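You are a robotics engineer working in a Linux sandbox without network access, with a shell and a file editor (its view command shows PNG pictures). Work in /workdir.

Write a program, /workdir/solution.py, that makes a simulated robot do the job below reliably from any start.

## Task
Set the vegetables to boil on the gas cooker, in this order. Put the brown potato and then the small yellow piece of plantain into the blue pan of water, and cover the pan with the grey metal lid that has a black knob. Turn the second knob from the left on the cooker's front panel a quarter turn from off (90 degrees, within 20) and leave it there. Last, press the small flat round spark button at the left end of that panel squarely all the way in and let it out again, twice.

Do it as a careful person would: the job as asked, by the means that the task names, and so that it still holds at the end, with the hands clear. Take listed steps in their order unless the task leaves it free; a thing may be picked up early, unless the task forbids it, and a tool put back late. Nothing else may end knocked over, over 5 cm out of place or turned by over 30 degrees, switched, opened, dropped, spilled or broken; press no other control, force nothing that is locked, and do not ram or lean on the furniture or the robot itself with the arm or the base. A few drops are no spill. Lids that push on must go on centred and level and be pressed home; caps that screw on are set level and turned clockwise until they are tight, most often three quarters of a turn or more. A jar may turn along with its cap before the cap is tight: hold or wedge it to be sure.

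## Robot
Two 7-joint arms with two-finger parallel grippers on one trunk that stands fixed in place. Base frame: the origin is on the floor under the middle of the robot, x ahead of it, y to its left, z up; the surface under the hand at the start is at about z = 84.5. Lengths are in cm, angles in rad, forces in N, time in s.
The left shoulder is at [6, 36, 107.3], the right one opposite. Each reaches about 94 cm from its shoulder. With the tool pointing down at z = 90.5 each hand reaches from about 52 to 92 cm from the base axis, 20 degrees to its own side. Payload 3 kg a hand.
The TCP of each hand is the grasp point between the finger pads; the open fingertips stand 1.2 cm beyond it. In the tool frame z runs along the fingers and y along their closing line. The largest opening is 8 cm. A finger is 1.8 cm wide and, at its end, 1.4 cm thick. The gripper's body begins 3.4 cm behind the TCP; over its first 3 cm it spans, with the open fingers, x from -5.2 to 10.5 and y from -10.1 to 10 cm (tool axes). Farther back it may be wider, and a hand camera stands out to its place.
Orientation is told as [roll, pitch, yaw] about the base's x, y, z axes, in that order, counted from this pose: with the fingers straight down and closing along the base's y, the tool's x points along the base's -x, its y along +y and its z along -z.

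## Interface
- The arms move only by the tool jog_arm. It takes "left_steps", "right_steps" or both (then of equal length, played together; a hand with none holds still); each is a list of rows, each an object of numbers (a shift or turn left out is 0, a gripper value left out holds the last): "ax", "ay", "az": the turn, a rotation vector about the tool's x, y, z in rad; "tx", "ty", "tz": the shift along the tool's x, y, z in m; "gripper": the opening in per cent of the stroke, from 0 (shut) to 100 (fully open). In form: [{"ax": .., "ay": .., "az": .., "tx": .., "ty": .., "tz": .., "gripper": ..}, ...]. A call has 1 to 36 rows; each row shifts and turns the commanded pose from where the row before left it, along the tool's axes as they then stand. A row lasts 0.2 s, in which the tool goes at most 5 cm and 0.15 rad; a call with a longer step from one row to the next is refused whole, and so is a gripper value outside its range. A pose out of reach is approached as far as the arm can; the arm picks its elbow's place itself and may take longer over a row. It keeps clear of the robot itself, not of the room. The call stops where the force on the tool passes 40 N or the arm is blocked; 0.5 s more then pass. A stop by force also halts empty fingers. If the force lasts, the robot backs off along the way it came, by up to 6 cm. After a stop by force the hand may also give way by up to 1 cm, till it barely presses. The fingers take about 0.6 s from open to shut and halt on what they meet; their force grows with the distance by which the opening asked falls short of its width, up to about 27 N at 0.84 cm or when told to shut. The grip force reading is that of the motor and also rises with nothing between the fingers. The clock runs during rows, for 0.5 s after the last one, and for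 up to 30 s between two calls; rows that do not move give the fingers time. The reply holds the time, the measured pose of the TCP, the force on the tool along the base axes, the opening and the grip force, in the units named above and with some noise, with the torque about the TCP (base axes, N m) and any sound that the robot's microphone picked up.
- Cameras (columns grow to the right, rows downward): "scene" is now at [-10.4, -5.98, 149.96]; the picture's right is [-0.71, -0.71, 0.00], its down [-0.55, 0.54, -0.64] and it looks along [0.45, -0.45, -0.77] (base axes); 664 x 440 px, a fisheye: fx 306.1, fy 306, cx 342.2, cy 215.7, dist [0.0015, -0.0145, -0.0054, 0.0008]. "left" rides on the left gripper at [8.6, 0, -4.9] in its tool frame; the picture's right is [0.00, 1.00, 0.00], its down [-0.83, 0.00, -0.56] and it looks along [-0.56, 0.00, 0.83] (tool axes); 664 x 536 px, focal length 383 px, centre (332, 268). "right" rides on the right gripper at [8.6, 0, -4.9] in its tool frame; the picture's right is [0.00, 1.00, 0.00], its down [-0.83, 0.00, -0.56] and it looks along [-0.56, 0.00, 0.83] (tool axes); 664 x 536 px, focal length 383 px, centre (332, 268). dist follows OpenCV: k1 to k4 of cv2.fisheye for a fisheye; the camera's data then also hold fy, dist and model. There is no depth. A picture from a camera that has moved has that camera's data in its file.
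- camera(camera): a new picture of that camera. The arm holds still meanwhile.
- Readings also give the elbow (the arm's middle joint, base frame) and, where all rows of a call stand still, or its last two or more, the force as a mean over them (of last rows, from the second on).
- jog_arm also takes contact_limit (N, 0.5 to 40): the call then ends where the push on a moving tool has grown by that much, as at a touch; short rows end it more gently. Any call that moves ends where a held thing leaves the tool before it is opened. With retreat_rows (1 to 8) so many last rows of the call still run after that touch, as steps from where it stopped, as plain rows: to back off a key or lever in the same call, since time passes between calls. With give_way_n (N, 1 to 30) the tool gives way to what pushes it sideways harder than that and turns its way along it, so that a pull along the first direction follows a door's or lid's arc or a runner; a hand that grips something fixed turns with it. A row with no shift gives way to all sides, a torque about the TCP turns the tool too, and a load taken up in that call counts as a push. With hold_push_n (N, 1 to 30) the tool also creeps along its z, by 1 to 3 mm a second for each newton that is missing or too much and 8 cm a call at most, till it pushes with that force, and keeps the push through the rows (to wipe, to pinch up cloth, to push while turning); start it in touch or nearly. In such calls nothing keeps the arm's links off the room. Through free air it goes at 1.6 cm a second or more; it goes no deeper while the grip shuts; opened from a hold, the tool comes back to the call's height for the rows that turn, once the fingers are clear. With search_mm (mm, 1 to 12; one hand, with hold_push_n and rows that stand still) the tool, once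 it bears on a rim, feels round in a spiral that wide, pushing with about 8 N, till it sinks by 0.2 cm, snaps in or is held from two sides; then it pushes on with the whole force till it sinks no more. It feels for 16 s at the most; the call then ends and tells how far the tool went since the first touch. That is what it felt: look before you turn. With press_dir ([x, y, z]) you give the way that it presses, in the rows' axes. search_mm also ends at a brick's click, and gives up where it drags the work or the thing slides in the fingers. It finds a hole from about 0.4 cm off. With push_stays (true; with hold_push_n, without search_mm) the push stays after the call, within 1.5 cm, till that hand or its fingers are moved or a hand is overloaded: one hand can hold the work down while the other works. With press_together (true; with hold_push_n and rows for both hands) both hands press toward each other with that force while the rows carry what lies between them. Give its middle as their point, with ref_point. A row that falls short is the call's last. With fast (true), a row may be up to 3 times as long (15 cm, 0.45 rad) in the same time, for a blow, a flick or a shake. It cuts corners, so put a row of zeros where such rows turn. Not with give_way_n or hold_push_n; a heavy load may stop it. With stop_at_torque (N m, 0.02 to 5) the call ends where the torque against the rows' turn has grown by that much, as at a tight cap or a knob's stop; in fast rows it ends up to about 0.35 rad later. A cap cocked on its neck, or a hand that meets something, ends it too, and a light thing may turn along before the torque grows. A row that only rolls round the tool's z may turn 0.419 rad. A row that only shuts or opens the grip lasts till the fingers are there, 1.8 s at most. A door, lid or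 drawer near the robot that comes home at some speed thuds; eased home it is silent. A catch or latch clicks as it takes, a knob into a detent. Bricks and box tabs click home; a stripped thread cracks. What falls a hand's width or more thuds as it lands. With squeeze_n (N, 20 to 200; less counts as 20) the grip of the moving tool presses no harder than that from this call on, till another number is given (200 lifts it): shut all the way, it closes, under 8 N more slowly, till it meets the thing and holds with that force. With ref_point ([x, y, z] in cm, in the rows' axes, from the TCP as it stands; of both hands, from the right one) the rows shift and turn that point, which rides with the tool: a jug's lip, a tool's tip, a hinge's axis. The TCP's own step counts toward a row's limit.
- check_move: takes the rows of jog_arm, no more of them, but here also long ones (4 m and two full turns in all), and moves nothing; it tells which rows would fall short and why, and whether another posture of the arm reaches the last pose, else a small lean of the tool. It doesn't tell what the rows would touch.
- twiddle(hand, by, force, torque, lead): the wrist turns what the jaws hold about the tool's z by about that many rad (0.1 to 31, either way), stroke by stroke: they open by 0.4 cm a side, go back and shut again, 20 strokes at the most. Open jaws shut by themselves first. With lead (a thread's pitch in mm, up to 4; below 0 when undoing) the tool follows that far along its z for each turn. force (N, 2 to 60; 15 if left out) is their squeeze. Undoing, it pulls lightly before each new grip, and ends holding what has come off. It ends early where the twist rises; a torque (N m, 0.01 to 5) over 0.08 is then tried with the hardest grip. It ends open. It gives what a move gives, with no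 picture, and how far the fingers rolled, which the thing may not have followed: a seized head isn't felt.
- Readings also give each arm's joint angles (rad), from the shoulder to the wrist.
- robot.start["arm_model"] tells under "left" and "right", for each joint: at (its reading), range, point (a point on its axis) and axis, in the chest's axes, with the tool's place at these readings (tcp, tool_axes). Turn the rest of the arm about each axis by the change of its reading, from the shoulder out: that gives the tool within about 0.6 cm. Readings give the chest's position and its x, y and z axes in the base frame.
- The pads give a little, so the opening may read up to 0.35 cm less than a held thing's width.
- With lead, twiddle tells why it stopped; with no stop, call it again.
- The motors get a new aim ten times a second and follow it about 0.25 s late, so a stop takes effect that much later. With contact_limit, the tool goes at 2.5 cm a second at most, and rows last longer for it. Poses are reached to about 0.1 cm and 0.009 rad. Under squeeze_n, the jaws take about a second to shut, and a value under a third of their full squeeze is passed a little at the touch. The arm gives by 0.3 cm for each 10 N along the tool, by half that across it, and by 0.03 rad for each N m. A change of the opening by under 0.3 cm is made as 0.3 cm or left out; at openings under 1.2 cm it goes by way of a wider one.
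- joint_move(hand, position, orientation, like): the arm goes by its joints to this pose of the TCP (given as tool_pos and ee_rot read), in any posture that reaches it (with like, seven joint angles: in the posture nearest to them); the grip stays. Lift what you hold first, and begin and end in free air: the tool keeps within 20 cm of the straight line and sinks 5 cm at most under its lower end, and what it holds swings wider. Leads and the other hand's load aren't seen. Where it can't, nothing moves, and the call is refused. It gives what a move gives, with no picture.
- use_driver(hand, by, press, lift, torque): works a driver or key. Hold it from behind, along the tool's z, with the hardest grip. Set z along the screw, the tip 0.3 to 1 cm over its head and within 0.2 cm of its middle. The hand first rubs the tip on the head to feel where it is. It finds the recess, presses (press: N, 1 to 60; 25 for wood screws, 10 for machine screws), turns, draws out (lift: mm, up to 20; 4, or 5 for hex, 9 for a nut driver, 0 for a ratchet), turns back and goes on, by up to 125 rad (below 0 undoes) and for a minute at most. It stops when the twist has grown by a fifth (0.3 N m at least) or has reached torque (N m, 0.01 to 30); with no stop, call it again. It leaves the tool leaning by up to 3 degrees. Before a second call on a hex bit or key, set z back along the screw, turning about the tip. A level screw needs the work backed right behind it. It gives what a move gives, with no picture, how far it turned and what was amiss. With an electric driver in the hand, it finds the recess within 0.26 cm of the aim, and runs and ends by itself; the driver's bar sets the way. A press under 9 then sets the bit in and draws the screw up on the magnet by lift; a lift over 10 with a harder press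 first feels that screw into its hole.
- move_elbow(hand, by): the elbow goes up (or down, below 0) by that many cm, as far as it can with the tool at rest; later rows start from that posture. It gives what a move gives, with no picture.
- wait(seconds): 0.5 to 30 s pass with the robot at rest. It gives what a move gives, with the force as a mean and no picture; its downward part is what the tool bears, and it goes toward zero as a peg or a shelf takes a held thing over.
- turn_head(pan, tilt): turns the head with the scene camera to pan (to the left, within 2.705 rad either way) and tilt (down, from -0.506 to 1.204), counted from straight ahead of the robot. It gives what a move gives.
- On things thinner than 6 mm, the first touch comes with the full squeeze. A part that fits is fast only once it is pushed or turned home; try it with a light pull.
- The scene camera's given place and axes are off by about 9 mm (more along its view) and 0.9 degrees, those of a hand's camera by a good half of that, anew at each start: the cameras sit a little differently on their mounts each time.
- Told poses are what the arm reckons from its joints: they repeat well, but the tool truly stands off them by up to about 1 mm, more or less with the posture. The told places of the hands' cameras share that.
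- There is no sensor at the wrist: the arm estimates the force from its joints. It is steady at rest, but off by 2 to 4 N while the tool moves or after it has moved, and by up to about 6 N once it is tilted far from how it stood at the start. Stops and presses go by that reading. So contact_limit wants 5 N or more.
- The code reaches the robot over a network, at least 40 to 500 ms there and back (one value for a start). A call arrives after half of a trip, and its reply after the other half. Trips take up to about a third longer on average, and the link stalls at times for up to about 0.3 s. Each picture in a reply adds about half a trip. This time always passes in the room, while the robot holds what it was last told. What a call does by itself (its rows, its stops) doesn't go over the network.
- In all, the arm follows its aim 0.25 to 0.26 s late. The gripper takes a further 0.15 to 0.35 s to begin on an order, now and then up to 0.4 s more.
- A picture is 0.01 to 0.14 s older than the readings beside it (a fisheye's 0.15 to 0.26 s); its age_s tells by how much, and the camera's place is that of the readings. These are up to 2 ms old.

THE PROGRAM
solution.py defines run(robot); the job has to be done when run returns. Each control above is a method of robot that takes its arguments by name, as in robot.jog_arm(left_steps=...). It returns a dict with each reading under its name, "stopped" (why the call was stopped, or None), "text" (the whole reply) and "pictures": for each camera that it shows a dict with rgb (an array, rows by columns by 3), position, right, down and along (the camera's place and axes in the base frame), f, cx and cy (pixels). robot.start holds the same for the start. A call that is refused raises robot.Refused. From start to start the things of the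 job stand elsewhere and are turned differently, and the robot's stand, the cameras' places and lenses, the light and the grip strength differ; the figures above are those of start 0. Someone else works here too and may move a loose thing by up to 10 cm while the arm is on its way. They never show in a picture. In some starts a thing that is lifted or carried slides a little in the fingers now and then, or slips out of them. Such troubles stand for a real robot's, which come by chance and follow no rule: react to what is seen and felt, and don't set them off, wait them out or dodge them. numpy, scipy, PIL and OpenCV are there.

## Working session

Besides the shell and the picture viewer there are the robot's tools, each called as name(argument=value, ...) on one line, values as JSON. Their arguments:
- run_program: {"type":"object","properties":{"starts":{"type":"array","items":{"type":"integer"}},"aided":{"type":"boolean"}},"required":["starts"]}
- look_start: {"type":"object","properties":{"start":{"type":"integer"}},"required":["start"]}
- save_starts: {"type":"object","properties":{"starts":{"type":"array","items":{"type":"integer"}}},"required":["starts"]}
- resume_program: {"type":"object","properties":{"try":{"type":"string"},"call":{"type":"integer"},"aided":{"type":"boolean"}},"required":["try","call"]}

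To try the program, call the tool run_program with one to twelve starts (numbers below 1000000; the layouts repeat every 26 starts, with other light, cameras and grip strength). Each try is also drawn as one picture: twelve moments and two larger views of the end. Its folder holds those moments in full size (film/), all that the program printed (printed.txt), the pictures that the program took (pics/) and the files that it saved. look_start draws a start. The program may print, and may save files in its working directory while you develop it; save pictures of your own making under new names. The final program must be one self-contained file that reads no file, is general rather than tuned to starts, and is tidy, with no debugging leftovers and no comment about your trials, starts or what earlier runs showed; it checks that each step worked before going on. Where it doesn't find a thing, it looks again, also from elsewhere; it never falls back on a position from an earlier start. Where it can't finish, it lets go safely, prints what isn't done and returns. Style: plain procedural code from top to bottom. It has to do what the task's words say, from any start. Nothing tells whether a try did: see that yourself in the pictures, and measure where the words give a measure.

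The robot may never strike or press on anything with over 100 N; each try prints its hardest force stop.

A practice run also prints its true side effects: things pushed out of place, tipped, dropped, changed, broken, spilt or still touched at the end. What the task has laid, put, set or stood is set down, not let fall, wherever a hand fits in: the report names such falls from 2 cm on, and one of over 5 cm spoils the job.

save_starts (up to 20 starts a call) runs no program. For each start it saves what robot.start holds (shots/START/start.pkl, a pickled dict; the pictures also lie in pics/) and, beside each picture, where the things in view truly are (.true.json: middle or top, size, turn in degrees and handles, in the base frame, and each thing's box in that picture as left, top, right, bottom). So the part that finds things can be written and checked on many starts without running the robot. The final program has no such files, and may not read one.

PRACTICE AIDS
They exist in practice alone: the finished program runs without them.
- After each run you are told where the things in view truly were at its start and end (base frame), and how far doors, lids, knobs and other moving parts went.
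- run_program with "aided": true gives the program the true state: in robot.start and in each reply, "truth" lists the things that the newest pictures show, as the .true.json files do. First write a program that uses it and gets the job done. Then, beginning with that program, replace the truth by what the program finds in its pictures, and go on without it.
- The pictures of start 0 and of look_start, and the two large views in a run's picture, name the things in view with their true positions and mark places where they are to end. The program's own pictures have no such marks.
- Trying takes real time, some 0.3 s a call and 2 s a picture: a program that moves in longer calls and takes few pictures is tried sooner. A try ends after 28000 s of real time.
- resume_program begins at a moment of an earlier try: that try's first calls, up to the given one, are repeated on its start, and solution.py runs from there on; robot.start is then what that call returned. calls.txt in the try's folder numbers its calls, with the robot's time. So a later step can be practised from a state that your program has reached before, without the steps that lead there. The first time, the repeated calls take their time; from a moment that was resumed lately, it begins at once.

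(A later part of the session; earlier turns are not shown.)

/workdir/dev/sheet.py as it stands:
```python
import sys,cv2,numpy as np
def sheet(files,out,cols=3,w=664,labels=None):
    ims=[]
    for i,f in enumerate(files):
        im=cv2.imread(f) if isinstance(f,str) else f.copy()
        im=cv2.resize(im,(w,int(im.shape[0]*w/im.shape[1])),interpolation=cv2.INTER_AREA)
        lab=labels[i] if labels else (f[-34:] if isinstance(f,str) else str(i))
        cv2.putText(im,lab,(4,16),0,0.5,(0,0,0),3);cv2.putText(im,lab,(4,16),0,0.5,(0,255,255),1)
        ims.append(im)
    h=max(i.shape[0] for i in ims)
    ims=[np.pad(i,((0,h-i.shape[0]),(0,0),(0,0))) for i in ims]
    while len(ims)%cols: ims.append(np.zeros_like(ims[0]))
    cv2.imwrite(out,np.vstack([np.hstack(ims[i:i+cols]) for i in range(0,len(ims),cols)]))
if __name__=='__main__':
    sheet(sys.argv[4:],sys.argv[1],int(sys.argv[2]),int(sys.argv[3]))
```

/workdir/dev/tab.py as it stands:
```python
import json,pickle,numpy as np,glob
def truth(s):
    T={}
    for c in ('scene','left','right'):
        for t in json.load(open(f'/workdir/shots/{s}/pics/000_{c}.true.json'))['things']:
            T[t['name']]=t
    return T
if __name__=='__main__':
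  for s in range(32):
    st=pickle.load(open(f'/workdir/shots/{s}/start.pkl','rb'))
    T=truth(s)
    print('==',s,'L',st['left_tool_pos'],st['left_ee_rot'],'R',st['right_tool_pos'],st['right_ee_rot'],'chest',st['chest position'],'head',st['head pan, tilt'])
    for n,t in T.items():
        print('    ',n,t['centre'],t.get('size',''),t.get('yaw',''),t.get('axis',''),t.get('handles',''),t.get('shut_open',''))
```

View /workdir/view/a.png

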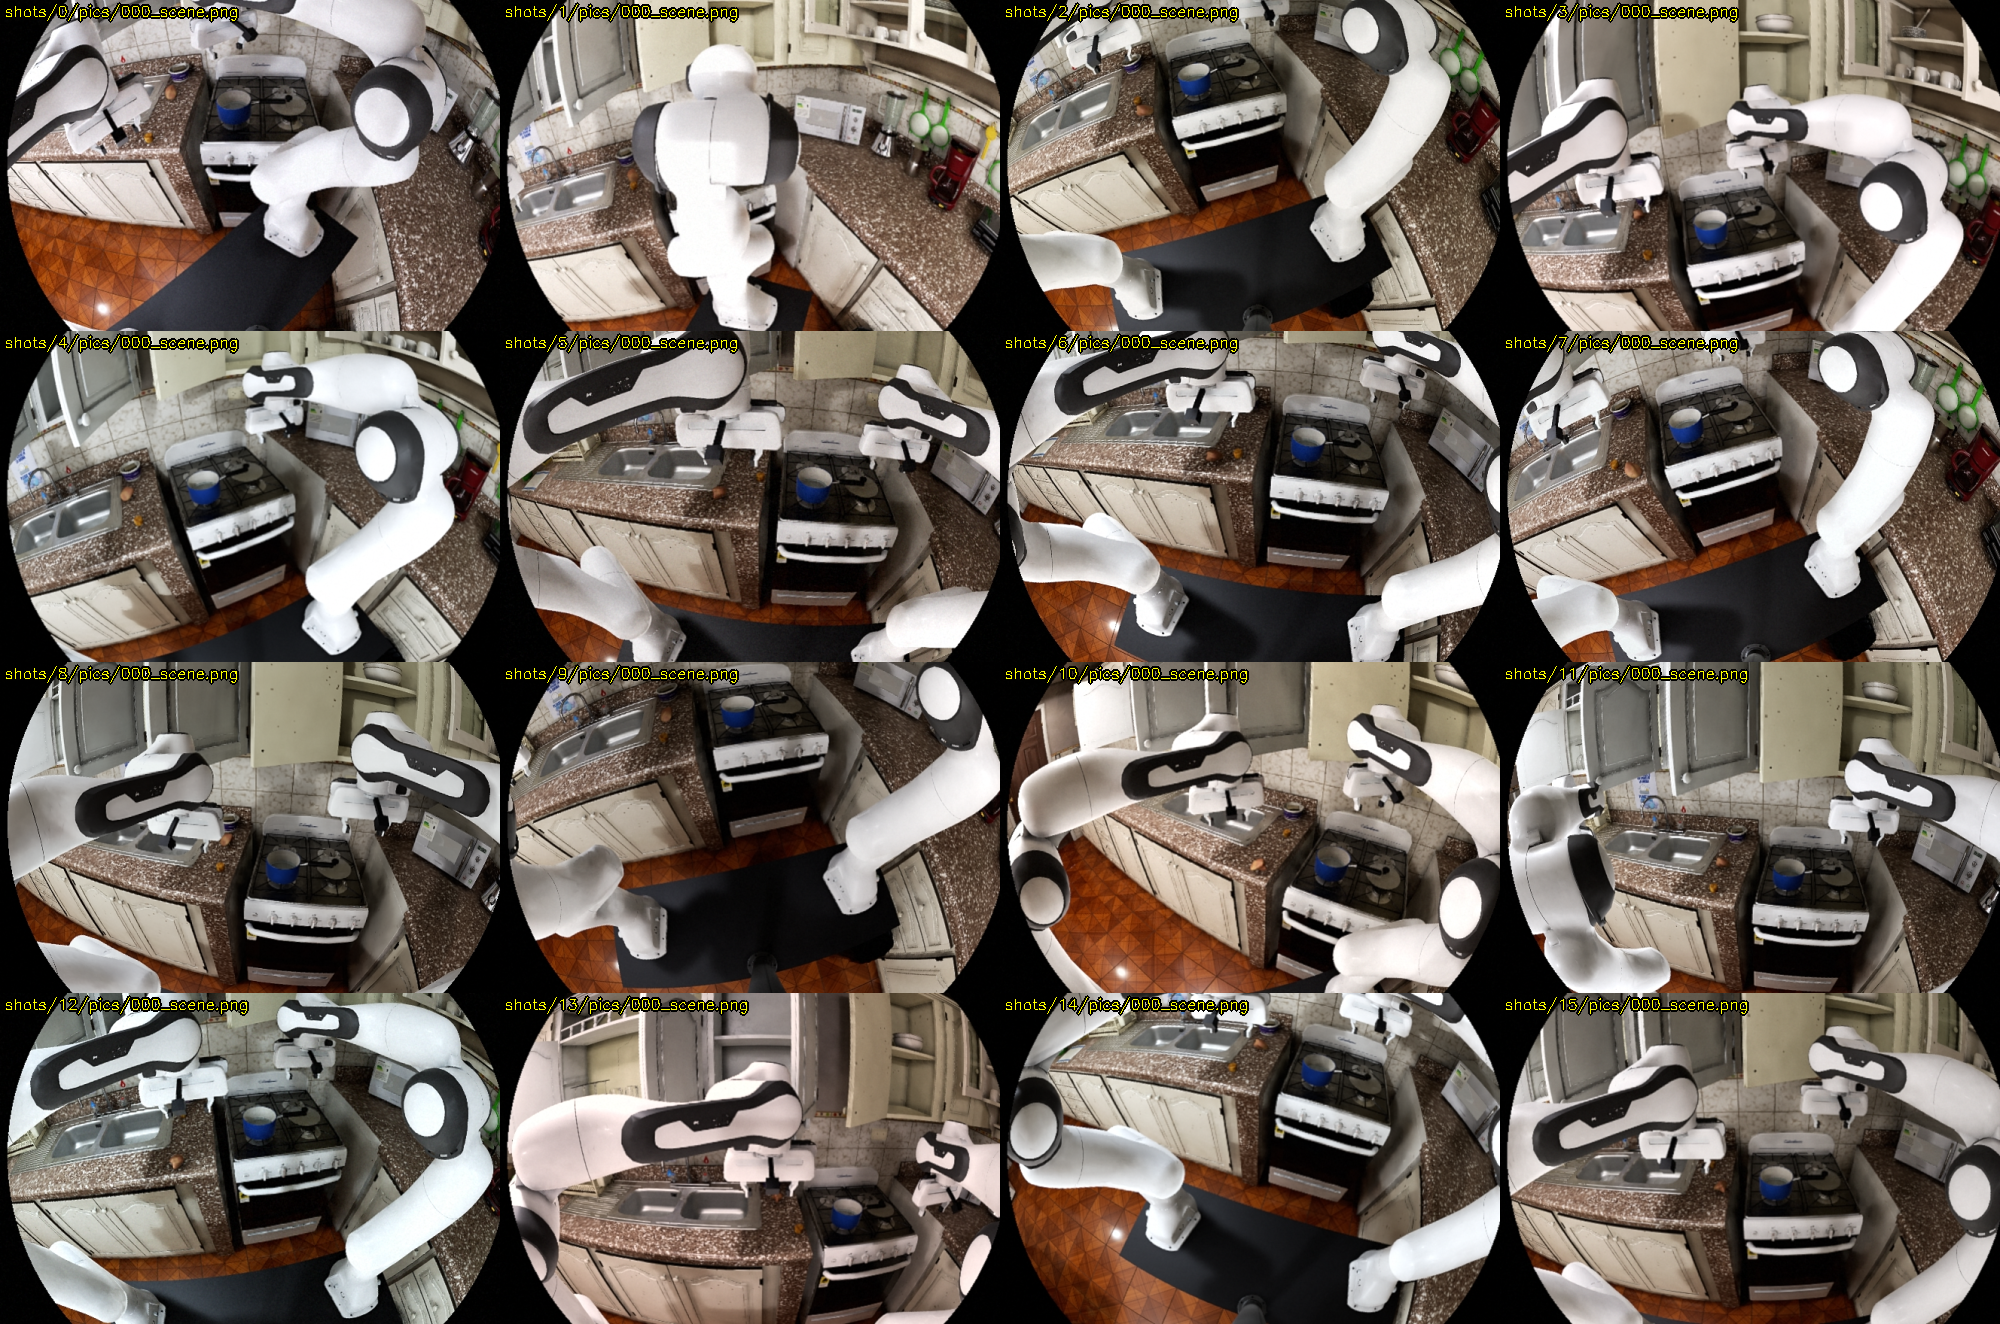

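View /workdir/view/b.png

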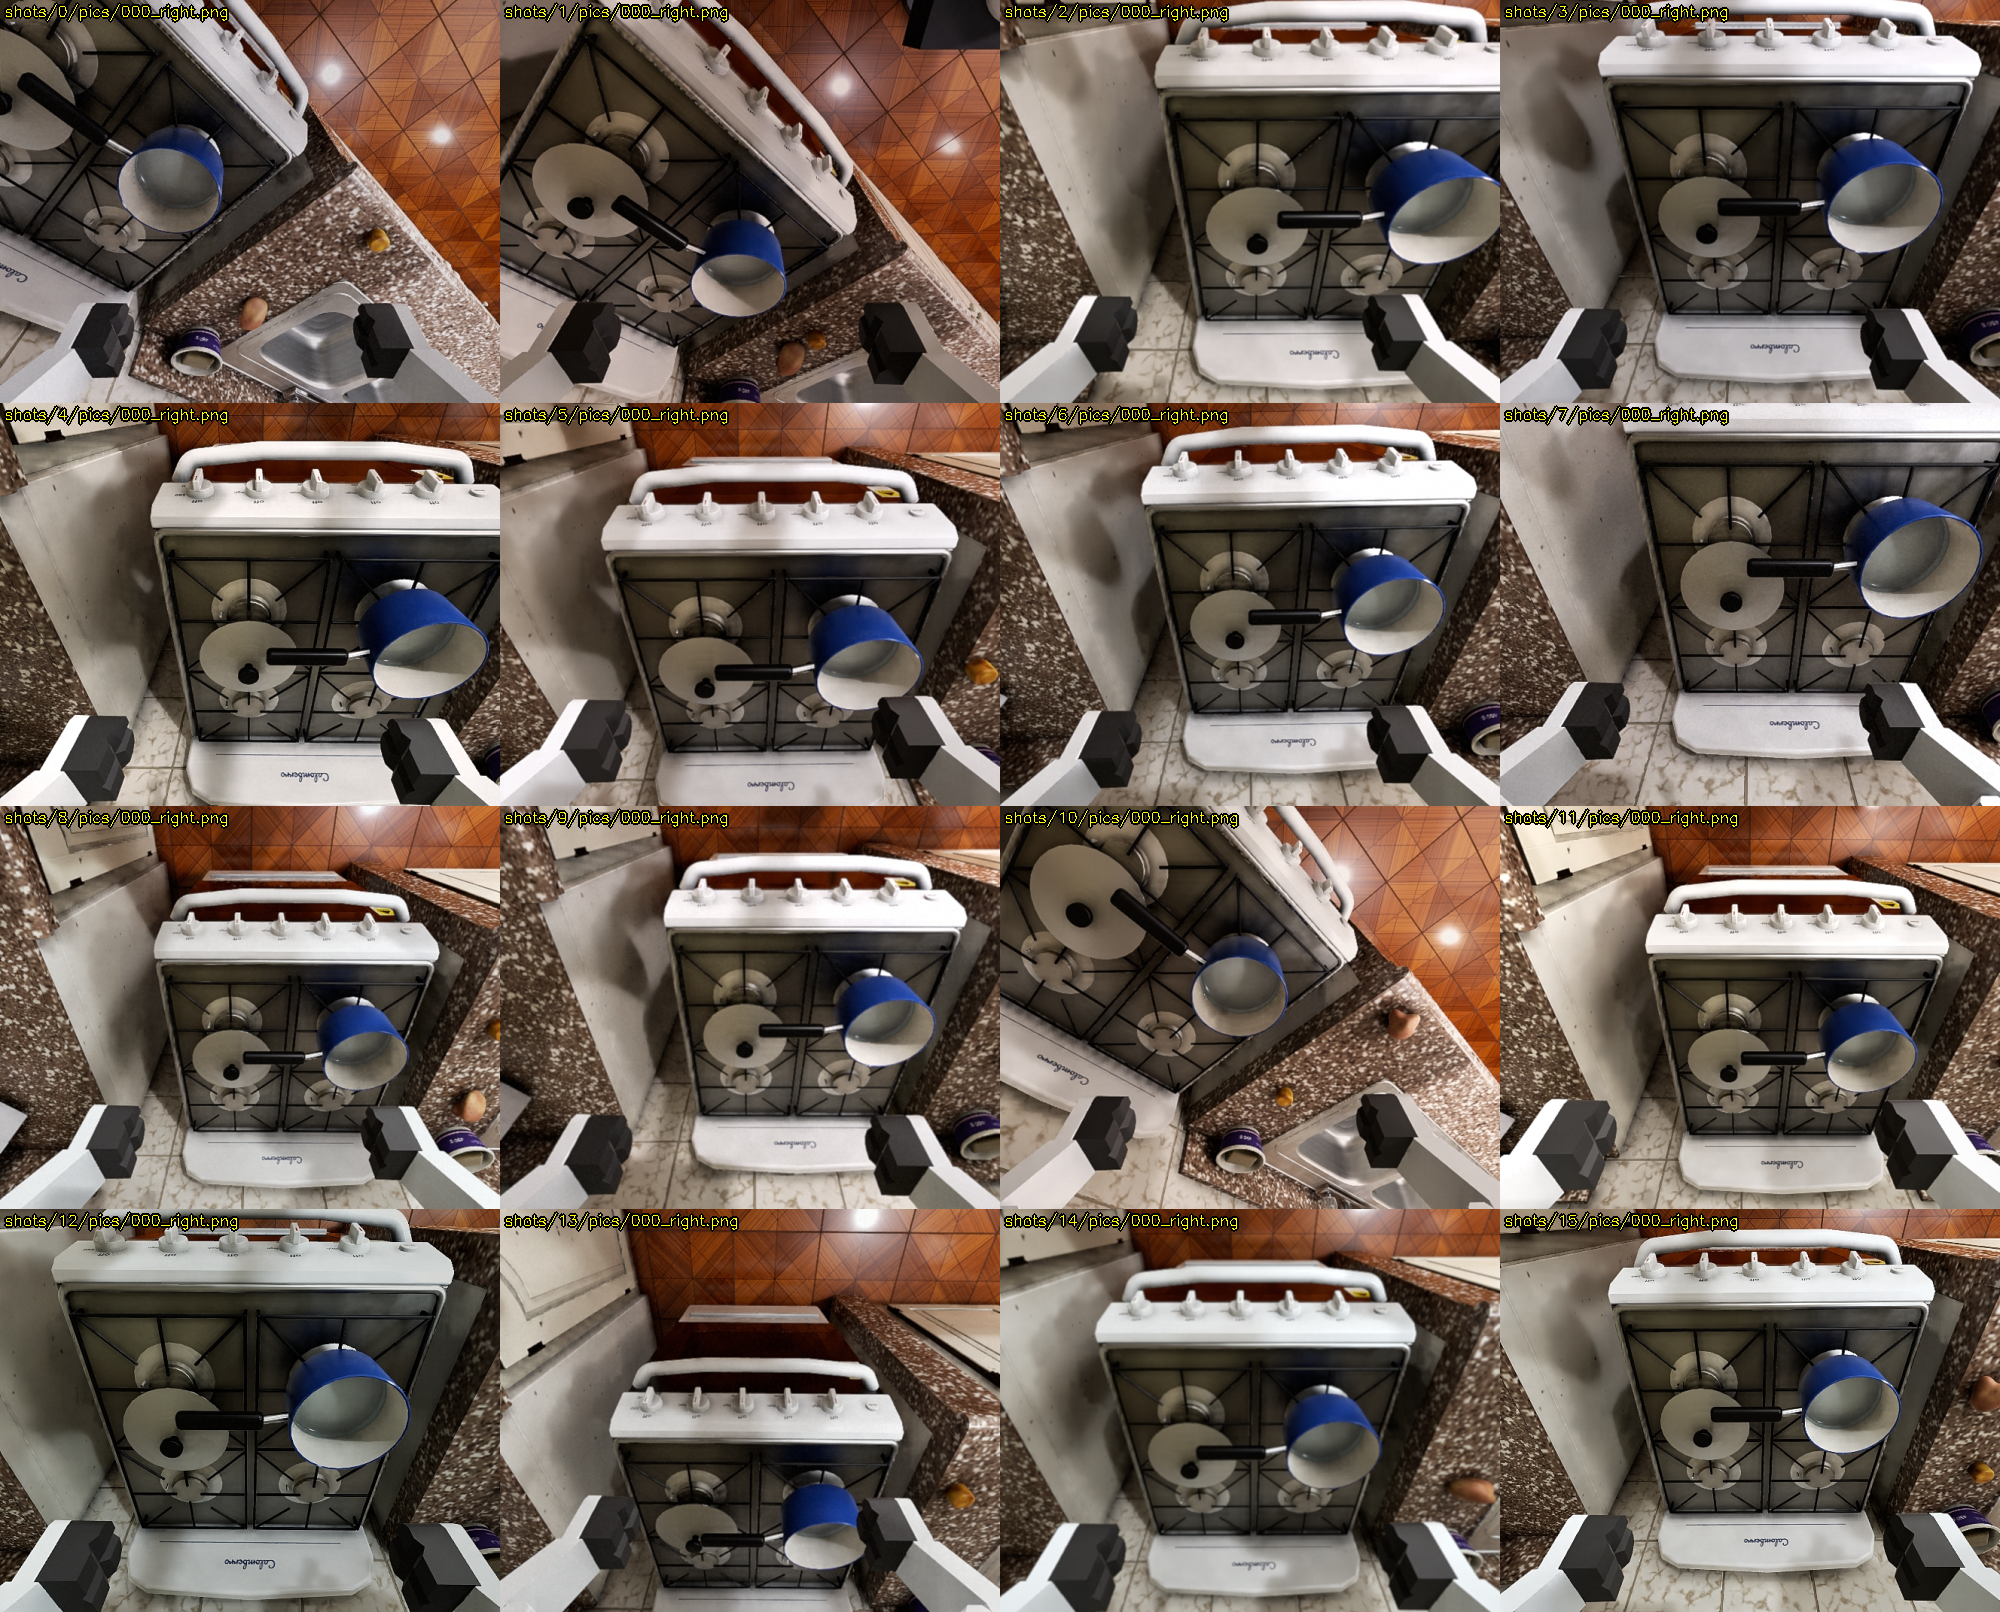

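```bash
cd /workdir; python3 -c "
import cv2
im=cv2.imread('shots/12/pics/000_right.png'); cv2.imwrite('view/a.png',cv2.resize(im,None,fx=2.4,fy=2.4,interpolation=cv2.INTER_CUBIC))
im=cv2.imread('shots/8/pics/000_scene.png'); cv2.imwrite('view/b.png',cv2.resize(im,None,fx=2.4,fy=2.4,interpolation=cv2.INTER_CUBIC))
"; python3 dev/sheet.py view/c.png 4 500 shots/{0,1,2,3,4,5,6,7,8,10,12,13,17,19,21,22}/pics/000_left.png
```

```text
(no output)
```

View /workdir/view/a.png

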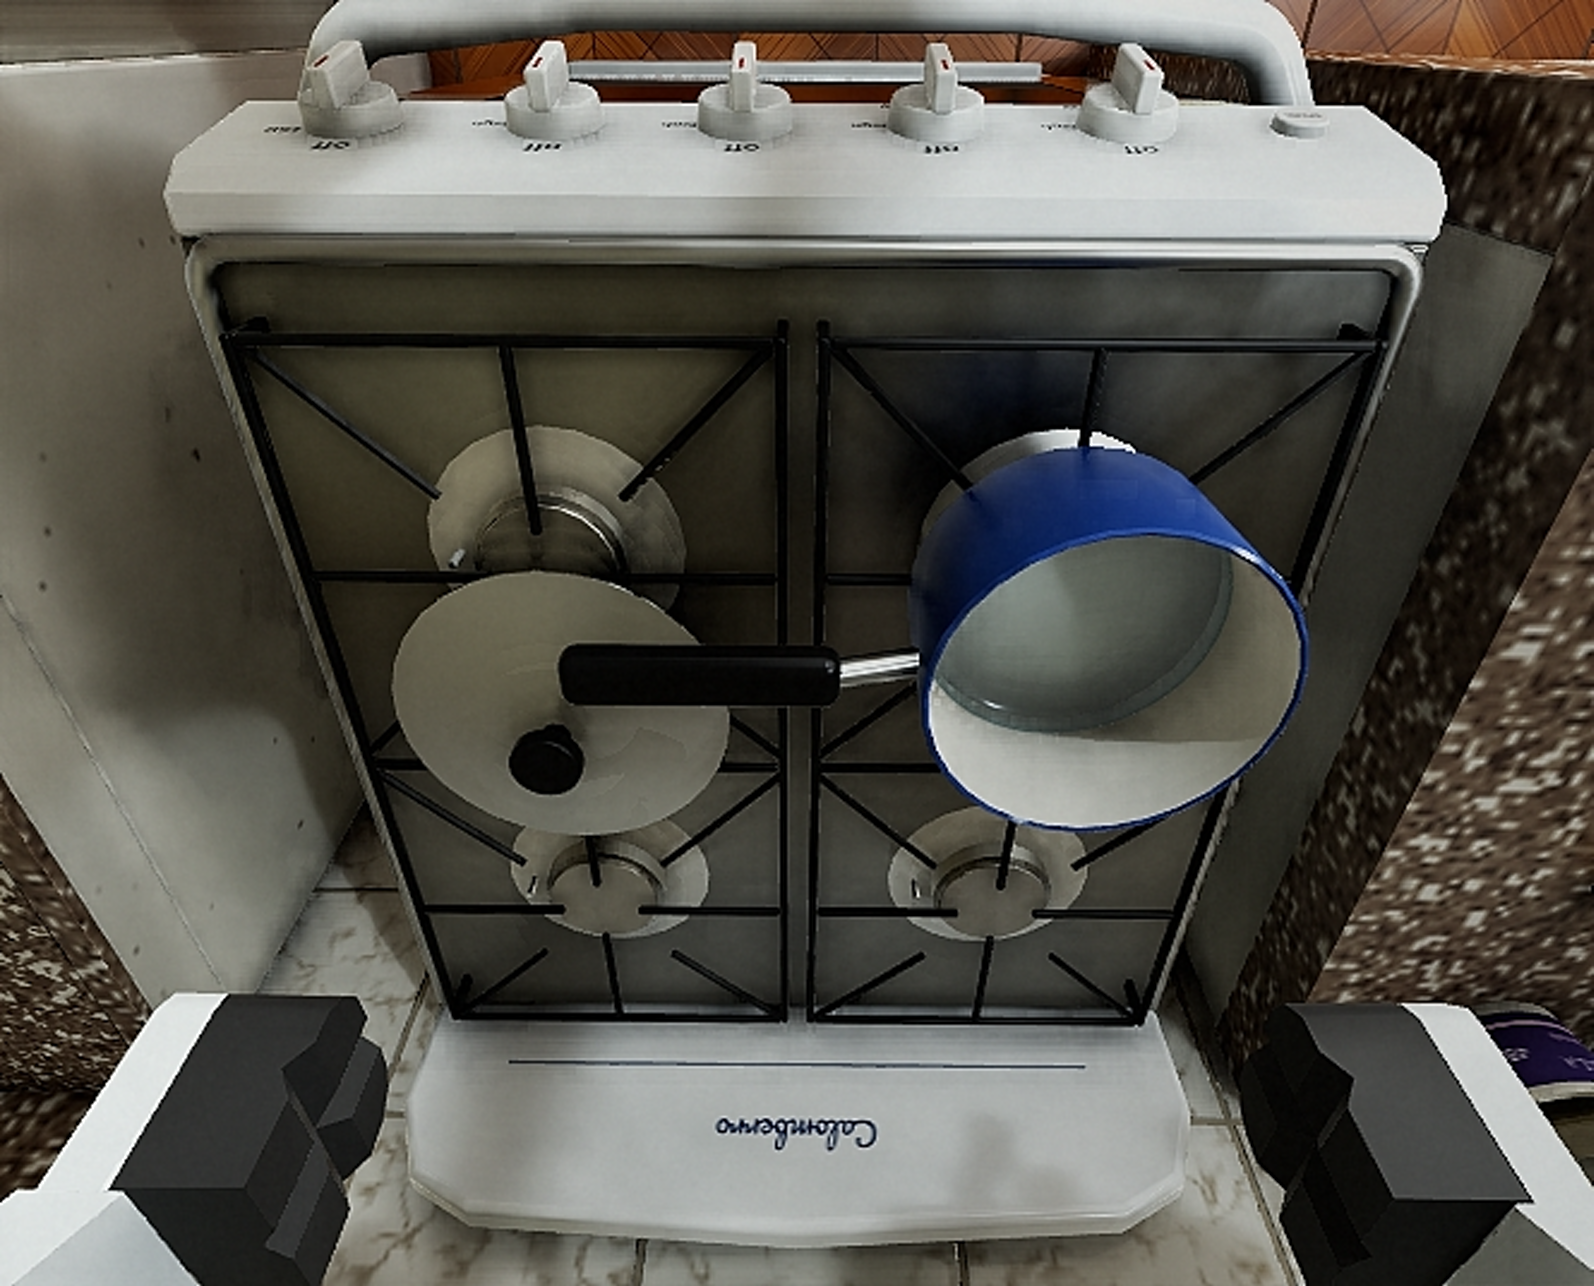

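View /workdir/view/b.png

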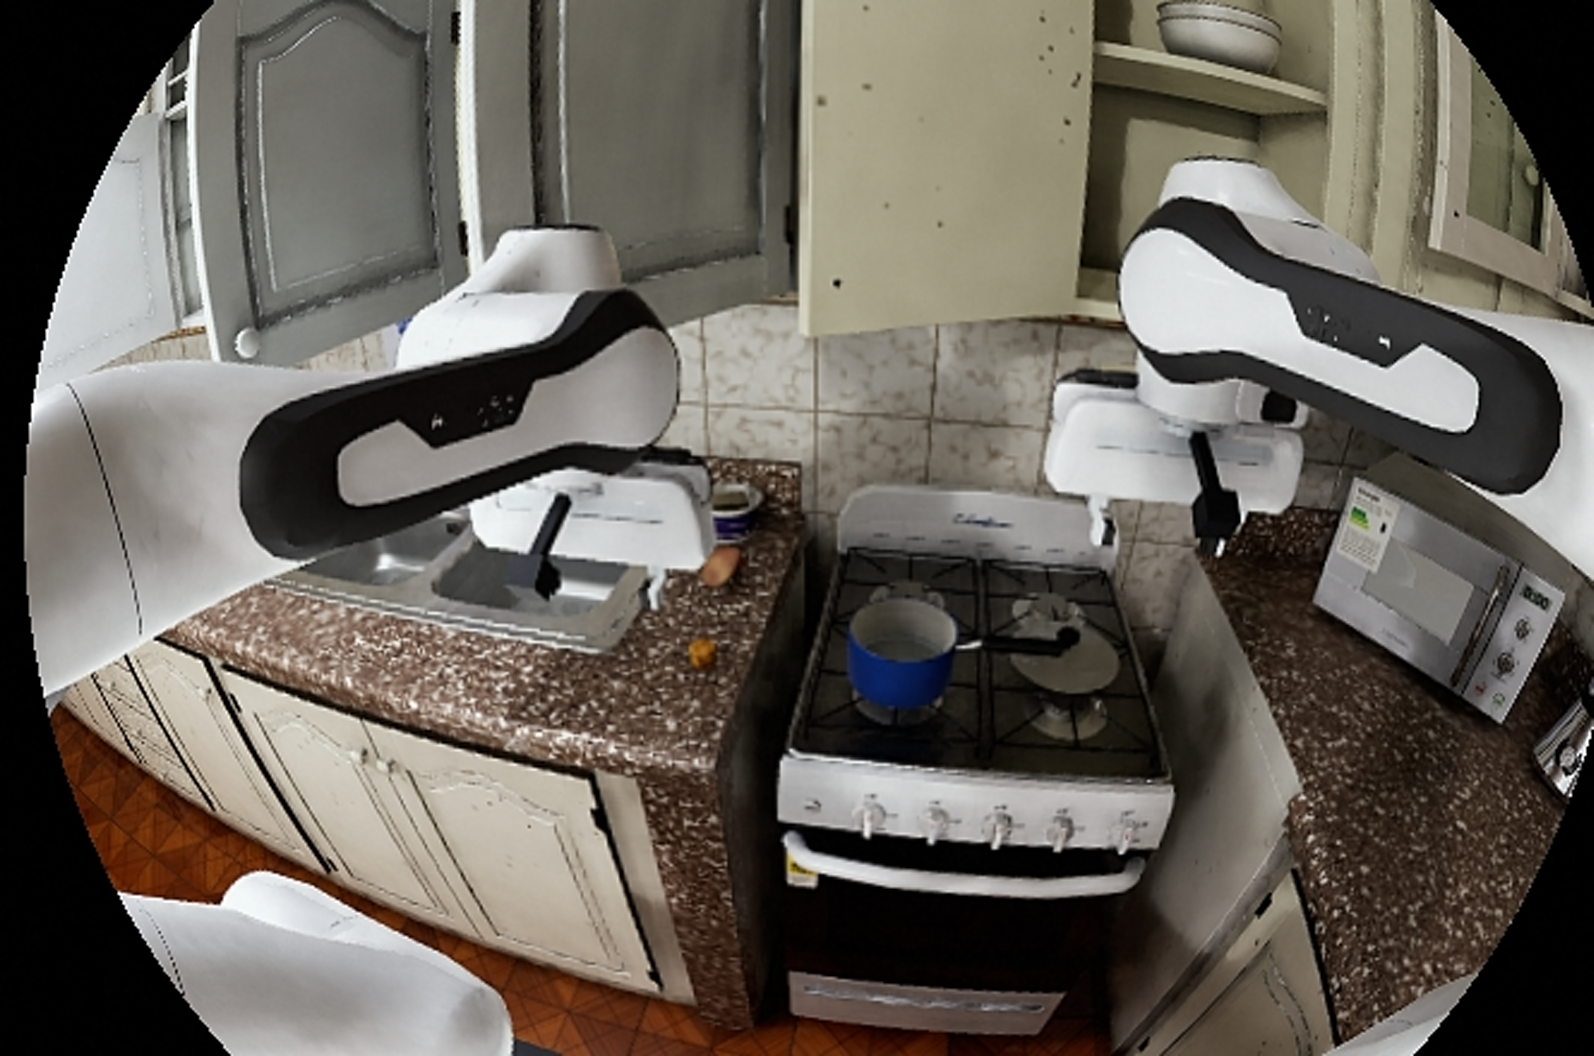

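View /workdir/view/c.png

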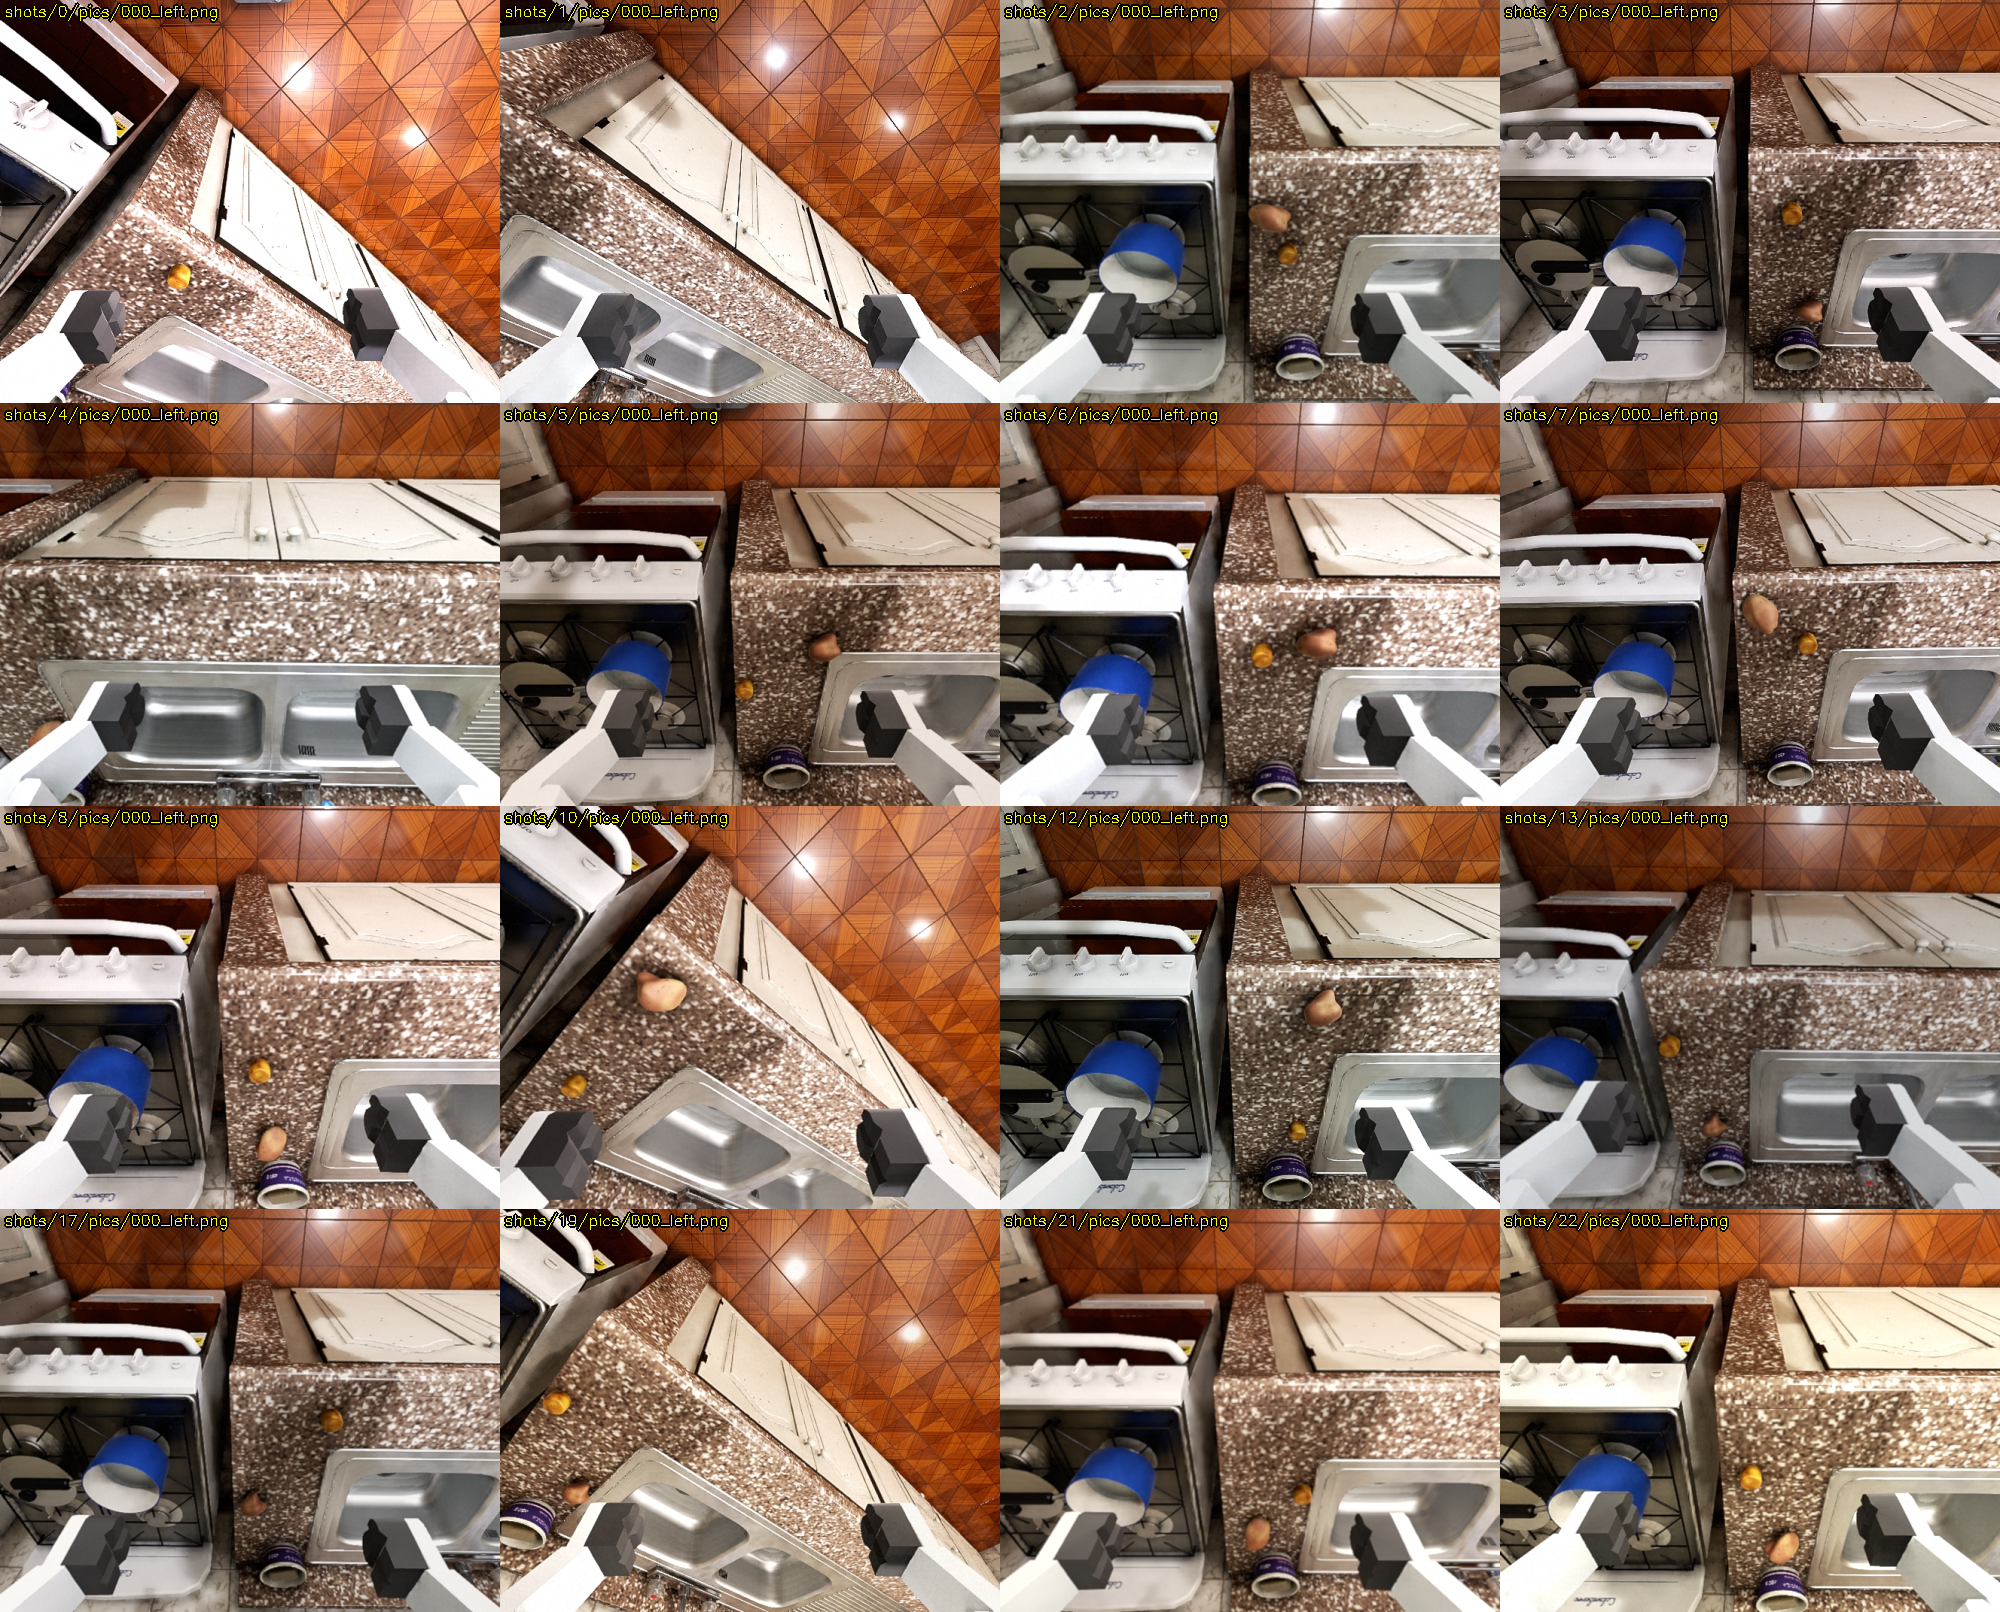

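```bash
cd /workdir; cat > dev/geo.py <<'E'
import json,pickle,numpy as np,cv2,sys
sys.path.insert(0,'/workdir/dev')
from tab import truth
def Rz(a):
    c,s=np.cos(a),np.sin(a); return np.array([[c,-s,0],[s,c,0],[0,0,1.]])
def frame(T):
    k=T['front left ring knob']; a=k['axis']
    yaw=np.round(np.arctan2(a[1],a[0])/np.radians(5))*np.radians(5)
    return np.array([k['centre'][0],k['centre'][1],0.]),Rz(yaw)
def load(s):
    st=pickle.load(open(f'/workdir/shots/{s}/start.pkl','rb')); T=truth(s)
    return st,T,frame(T)
def project(p,P):
    d=np.asarray(P,float)-p['position']
    x,y,z=d@p['right'],d@p['down'],d@p['along']
    if p.get('model')=='fisheye':
        r=np.hypot(x,y)+1e-9; t=np.arctan2(r,z); k=p['dist']
        td=t*(1+k[0]*t**2+k[1]*t**4+k[2]*t**6+k[3]*t**8)
        td=np.where(t>1.3,1e3,td)
        return np.stack([p['cx']+p['f']*td*x/r,p['cy']+p['fy']*td*y/r],-1)
    z=np.where(z<1e-3,1e-3,z)
    return np.stack([p['cx']+p['f']*x/z,p['cy']+p['f']*y/z],-1)
def ray(p,uv):
    uv=np.asarray(uv,float)
    x=(uv[...,0]-p['cx'])/p['f'];y=(uv[...,1]-p['cy'])/p.get('fy',p['f'])
    if p.get('model')=='fisheye':
        td=np.hypot(x,y)+1e-9;t=td.copy();k=p['dist']
        for _ in range(20): t=td/(1+k[0]*t**2+k[1]*t**4+k[2]*t**6+k[3]*t**8)
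        x,y,z=np.sin(t)*x/td,np.sin(t)*y/td,np.cos(t)
    else: z=np.ones_like(x)
    d=x[...,None]*p['right']+y[...,None]*p['down']+z[...,None]*p['along']
    return d/np.linalg.norm(d,axis=-1,keepdims=True)
def ortho(p,fr,z,ur,vr,res):
    o,R=fr
    U,V=np.meshgrid(np.arange(ur[1],ur[0],-res),np.arange(vr[1],vr[0],-res),indexing='ij')
    P=np.stack([U,V,np.full_like(U,z)],-1)@R.T+o
    uv=project(p,P).astype(np.float32)
    return cv2.remap(np.ascontiguousarray(p['rgb'][...,::-1]),uv[...,0],uv[...,1],cv2.INTER_LINEAR)
def grid(im,ur,vr,res,step=10):
    im=im.copy()
    for u in range(int(np.ceil(ur[0]/step))*step,int(ur[1]),step):
        r=int((ur[1]-u)/res); cv2.line(im,(0,r),(im.shape[1],r),(0,255,0),1); cv2.putText(im,str(u),(2,r-2),0,0.45,(0,255,255),1)
    for v in range(int(np.ceil(vr[0]/step))*step,int(vr[1]),step):
        c=int((vr[1]-v)/res); cv2.line(im,(c,0),(c,im.shape[0]),(0,255,0),1); cv2.putText(im,str(v),(c+2,12),0,0.45,(0,255,255),1)
    return im
E
cat > dev/map1.py <<'E'
from geo import *
ur,vr,res=(-60,80),(-110,110),0.15
ims=[]
for s in range(32):
    st,T,fr=load(s)
    for c in ('left','right','scene'):
        im=ortho(st['pictures'][c],fr,88.5,ur,vr,res).astype(np.float32)
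        im[im.sum(-1)<6]=np.nan
        ims.append(im.astype(np.float16)) if (c!='scene' and s<14) or (c=='scene' and s<32) else None
A=np.array(ims); out=np.zeros(A.shape[1:],np.uint8)
for r in range(0,A.shape[1],50): out[r:r+50]=np.nan_to_num(np.nanmedian(A[:,r:r+50].astype(np.float32),0))
im=grid(out,ur,vr,res)
for s in range(26):
    st,T,(o,R)=load(s)
    for n,col in (('potato',(0,0,255)),('fried plantain piece',(0,255,255))):
        q=(np.array(T[n]['centre'])-o)@R; cv2.circle(im,(int((vr[1]-q[1])/res),int((ur[1]-q[0])/res)),4,col,-1)
    for sh in (36,-36):
        q=(np.array([6,sh,0])-o)@R; cv2.circle(im,(int((vr[1]-q[1])/res),int((ur[1]-q[0])/res)),5,(255,0,255) if sh>0 else (255,255,0),-1)
cv2.imwrite('/workdir/view/a.png',im)
E
cd dev; python3 map1.py 2>&1 | tail -3
```

```text
(no output)
```

View /workdir/view/a.png

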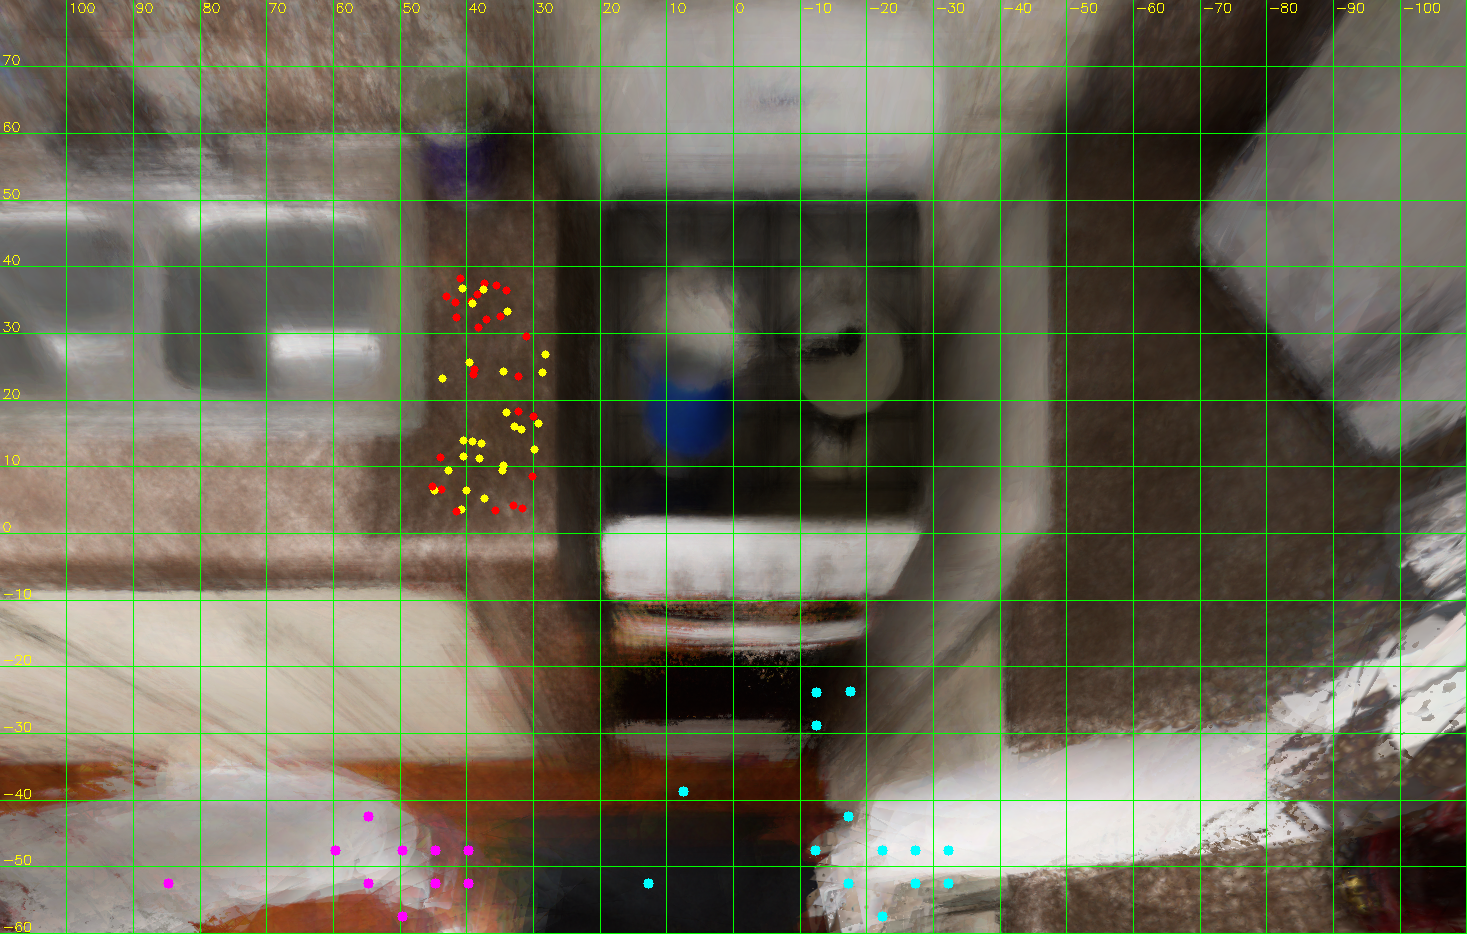

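```bash
cd /workdir; cat > dev/map2.py <<'E'
from geo import *
from sheet import sheet
ims=[];labs=[]
for s in (3,8,11,13,10,1,24,28,18):
    st,T,fr=load(s)
    ims.append(np.ascontiguousarray(st['pictures']['scene']['rgb'][:260,:,::-1])); labs.append(str(s))
big=[]
for im in ims:
    im=cv2.resize(im,None,fx=1,fy=1)
    for x in range(0,664,50): cv2.line(im,(x,250),(x,260),(0,255,0),1); cv2.putText(im,str(x),(x,248),0,0.3,(0,255,0),1)
    for y in range(0,260,50): cv2.line(im,(0,y),(10,y),(0,255,0),1)
    big.append(im)
sheet(big,'/workdir/view/a.png',3,664,labs)
for s in range(32):
    T=truth(s)
    for n,t in T.items():
        if 'door' in n or 'cupboard' in n or 'tub' in n or 'soap' in n: print(s,t)
E
cd dev; python3 map2.py
cat > /workdir/solution.py <<'E'
import numpy as np, time, pickle
def show(tag, r):
    print('-----', tag, list(r.keys()), 'pics', list(r.get('pictures', {}).keys()))
    print(r['text'])
def run(robot):
    print([a for a in dir(robot) if not a.startswith('_')])
    print([t['name'] for t in robot.start['truth']] if isinstance(robot.start.get('truth'), list) else robot.start.get('truth'))
    r = robot.jog_arm(left_steps=[{'tz': 0.02}] * 3, right_steps=[{'tz': 0.02}] * 3); show('jog', r)
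    r = robot.check_move(left_steps=[{'tx': -0.3}, {'tx': -0.3}, {'tx': -0.2}]); show('check', r)
    r = robot.check_move(right_steps=[{'tx': 0.2}, {'tz': 0.3, 'ay': 1.3}, {'tx': 0.2}]); show('check', r)
    r = robot.move_elbow(hand='left', by=-10); show('elbow', r)
    r = robot.joint_move(hand='left', position=[20, 75, 120], orientation=[0, 0, 0.8]); show('jm', r)
    r = robot.joint_move(hand='right', position=[35, -45, 105], orientation=[0, 0, 0]); show('jm', r)
    for pan, tilt in ((0, 0.1), (-0.8, 0.2), (0.8, 0.2), (0, 1.2), (-1.5, 0.5), (1.5,0.9), (2.7,1.0)):
        r = robot.turn_head(pan=pan, tilt=tilt); print(list(r['pictures'].keys()))
        r = robot.camera(camera='scene')
        t = r.get('truth')
    show('cam', r)
    t0 = time.time(); a = np.random.rand(600, 600); np.linalg.inv(a); print('cpu', time.time() - t0)
E
```

```text
10 {'name': 'corner cupboard left door', 'centre': [49.9, -50.0, 169.7], 'handles': [[54.9, -36.2, 141.2]], 'moves': 'turns', 'axis': [0.0, 0.0, -1.0], 'pivot': [48.4, -67.4, 136.2], 'now': 143.0, 'shut_open': [0.0, 146.0]}
```

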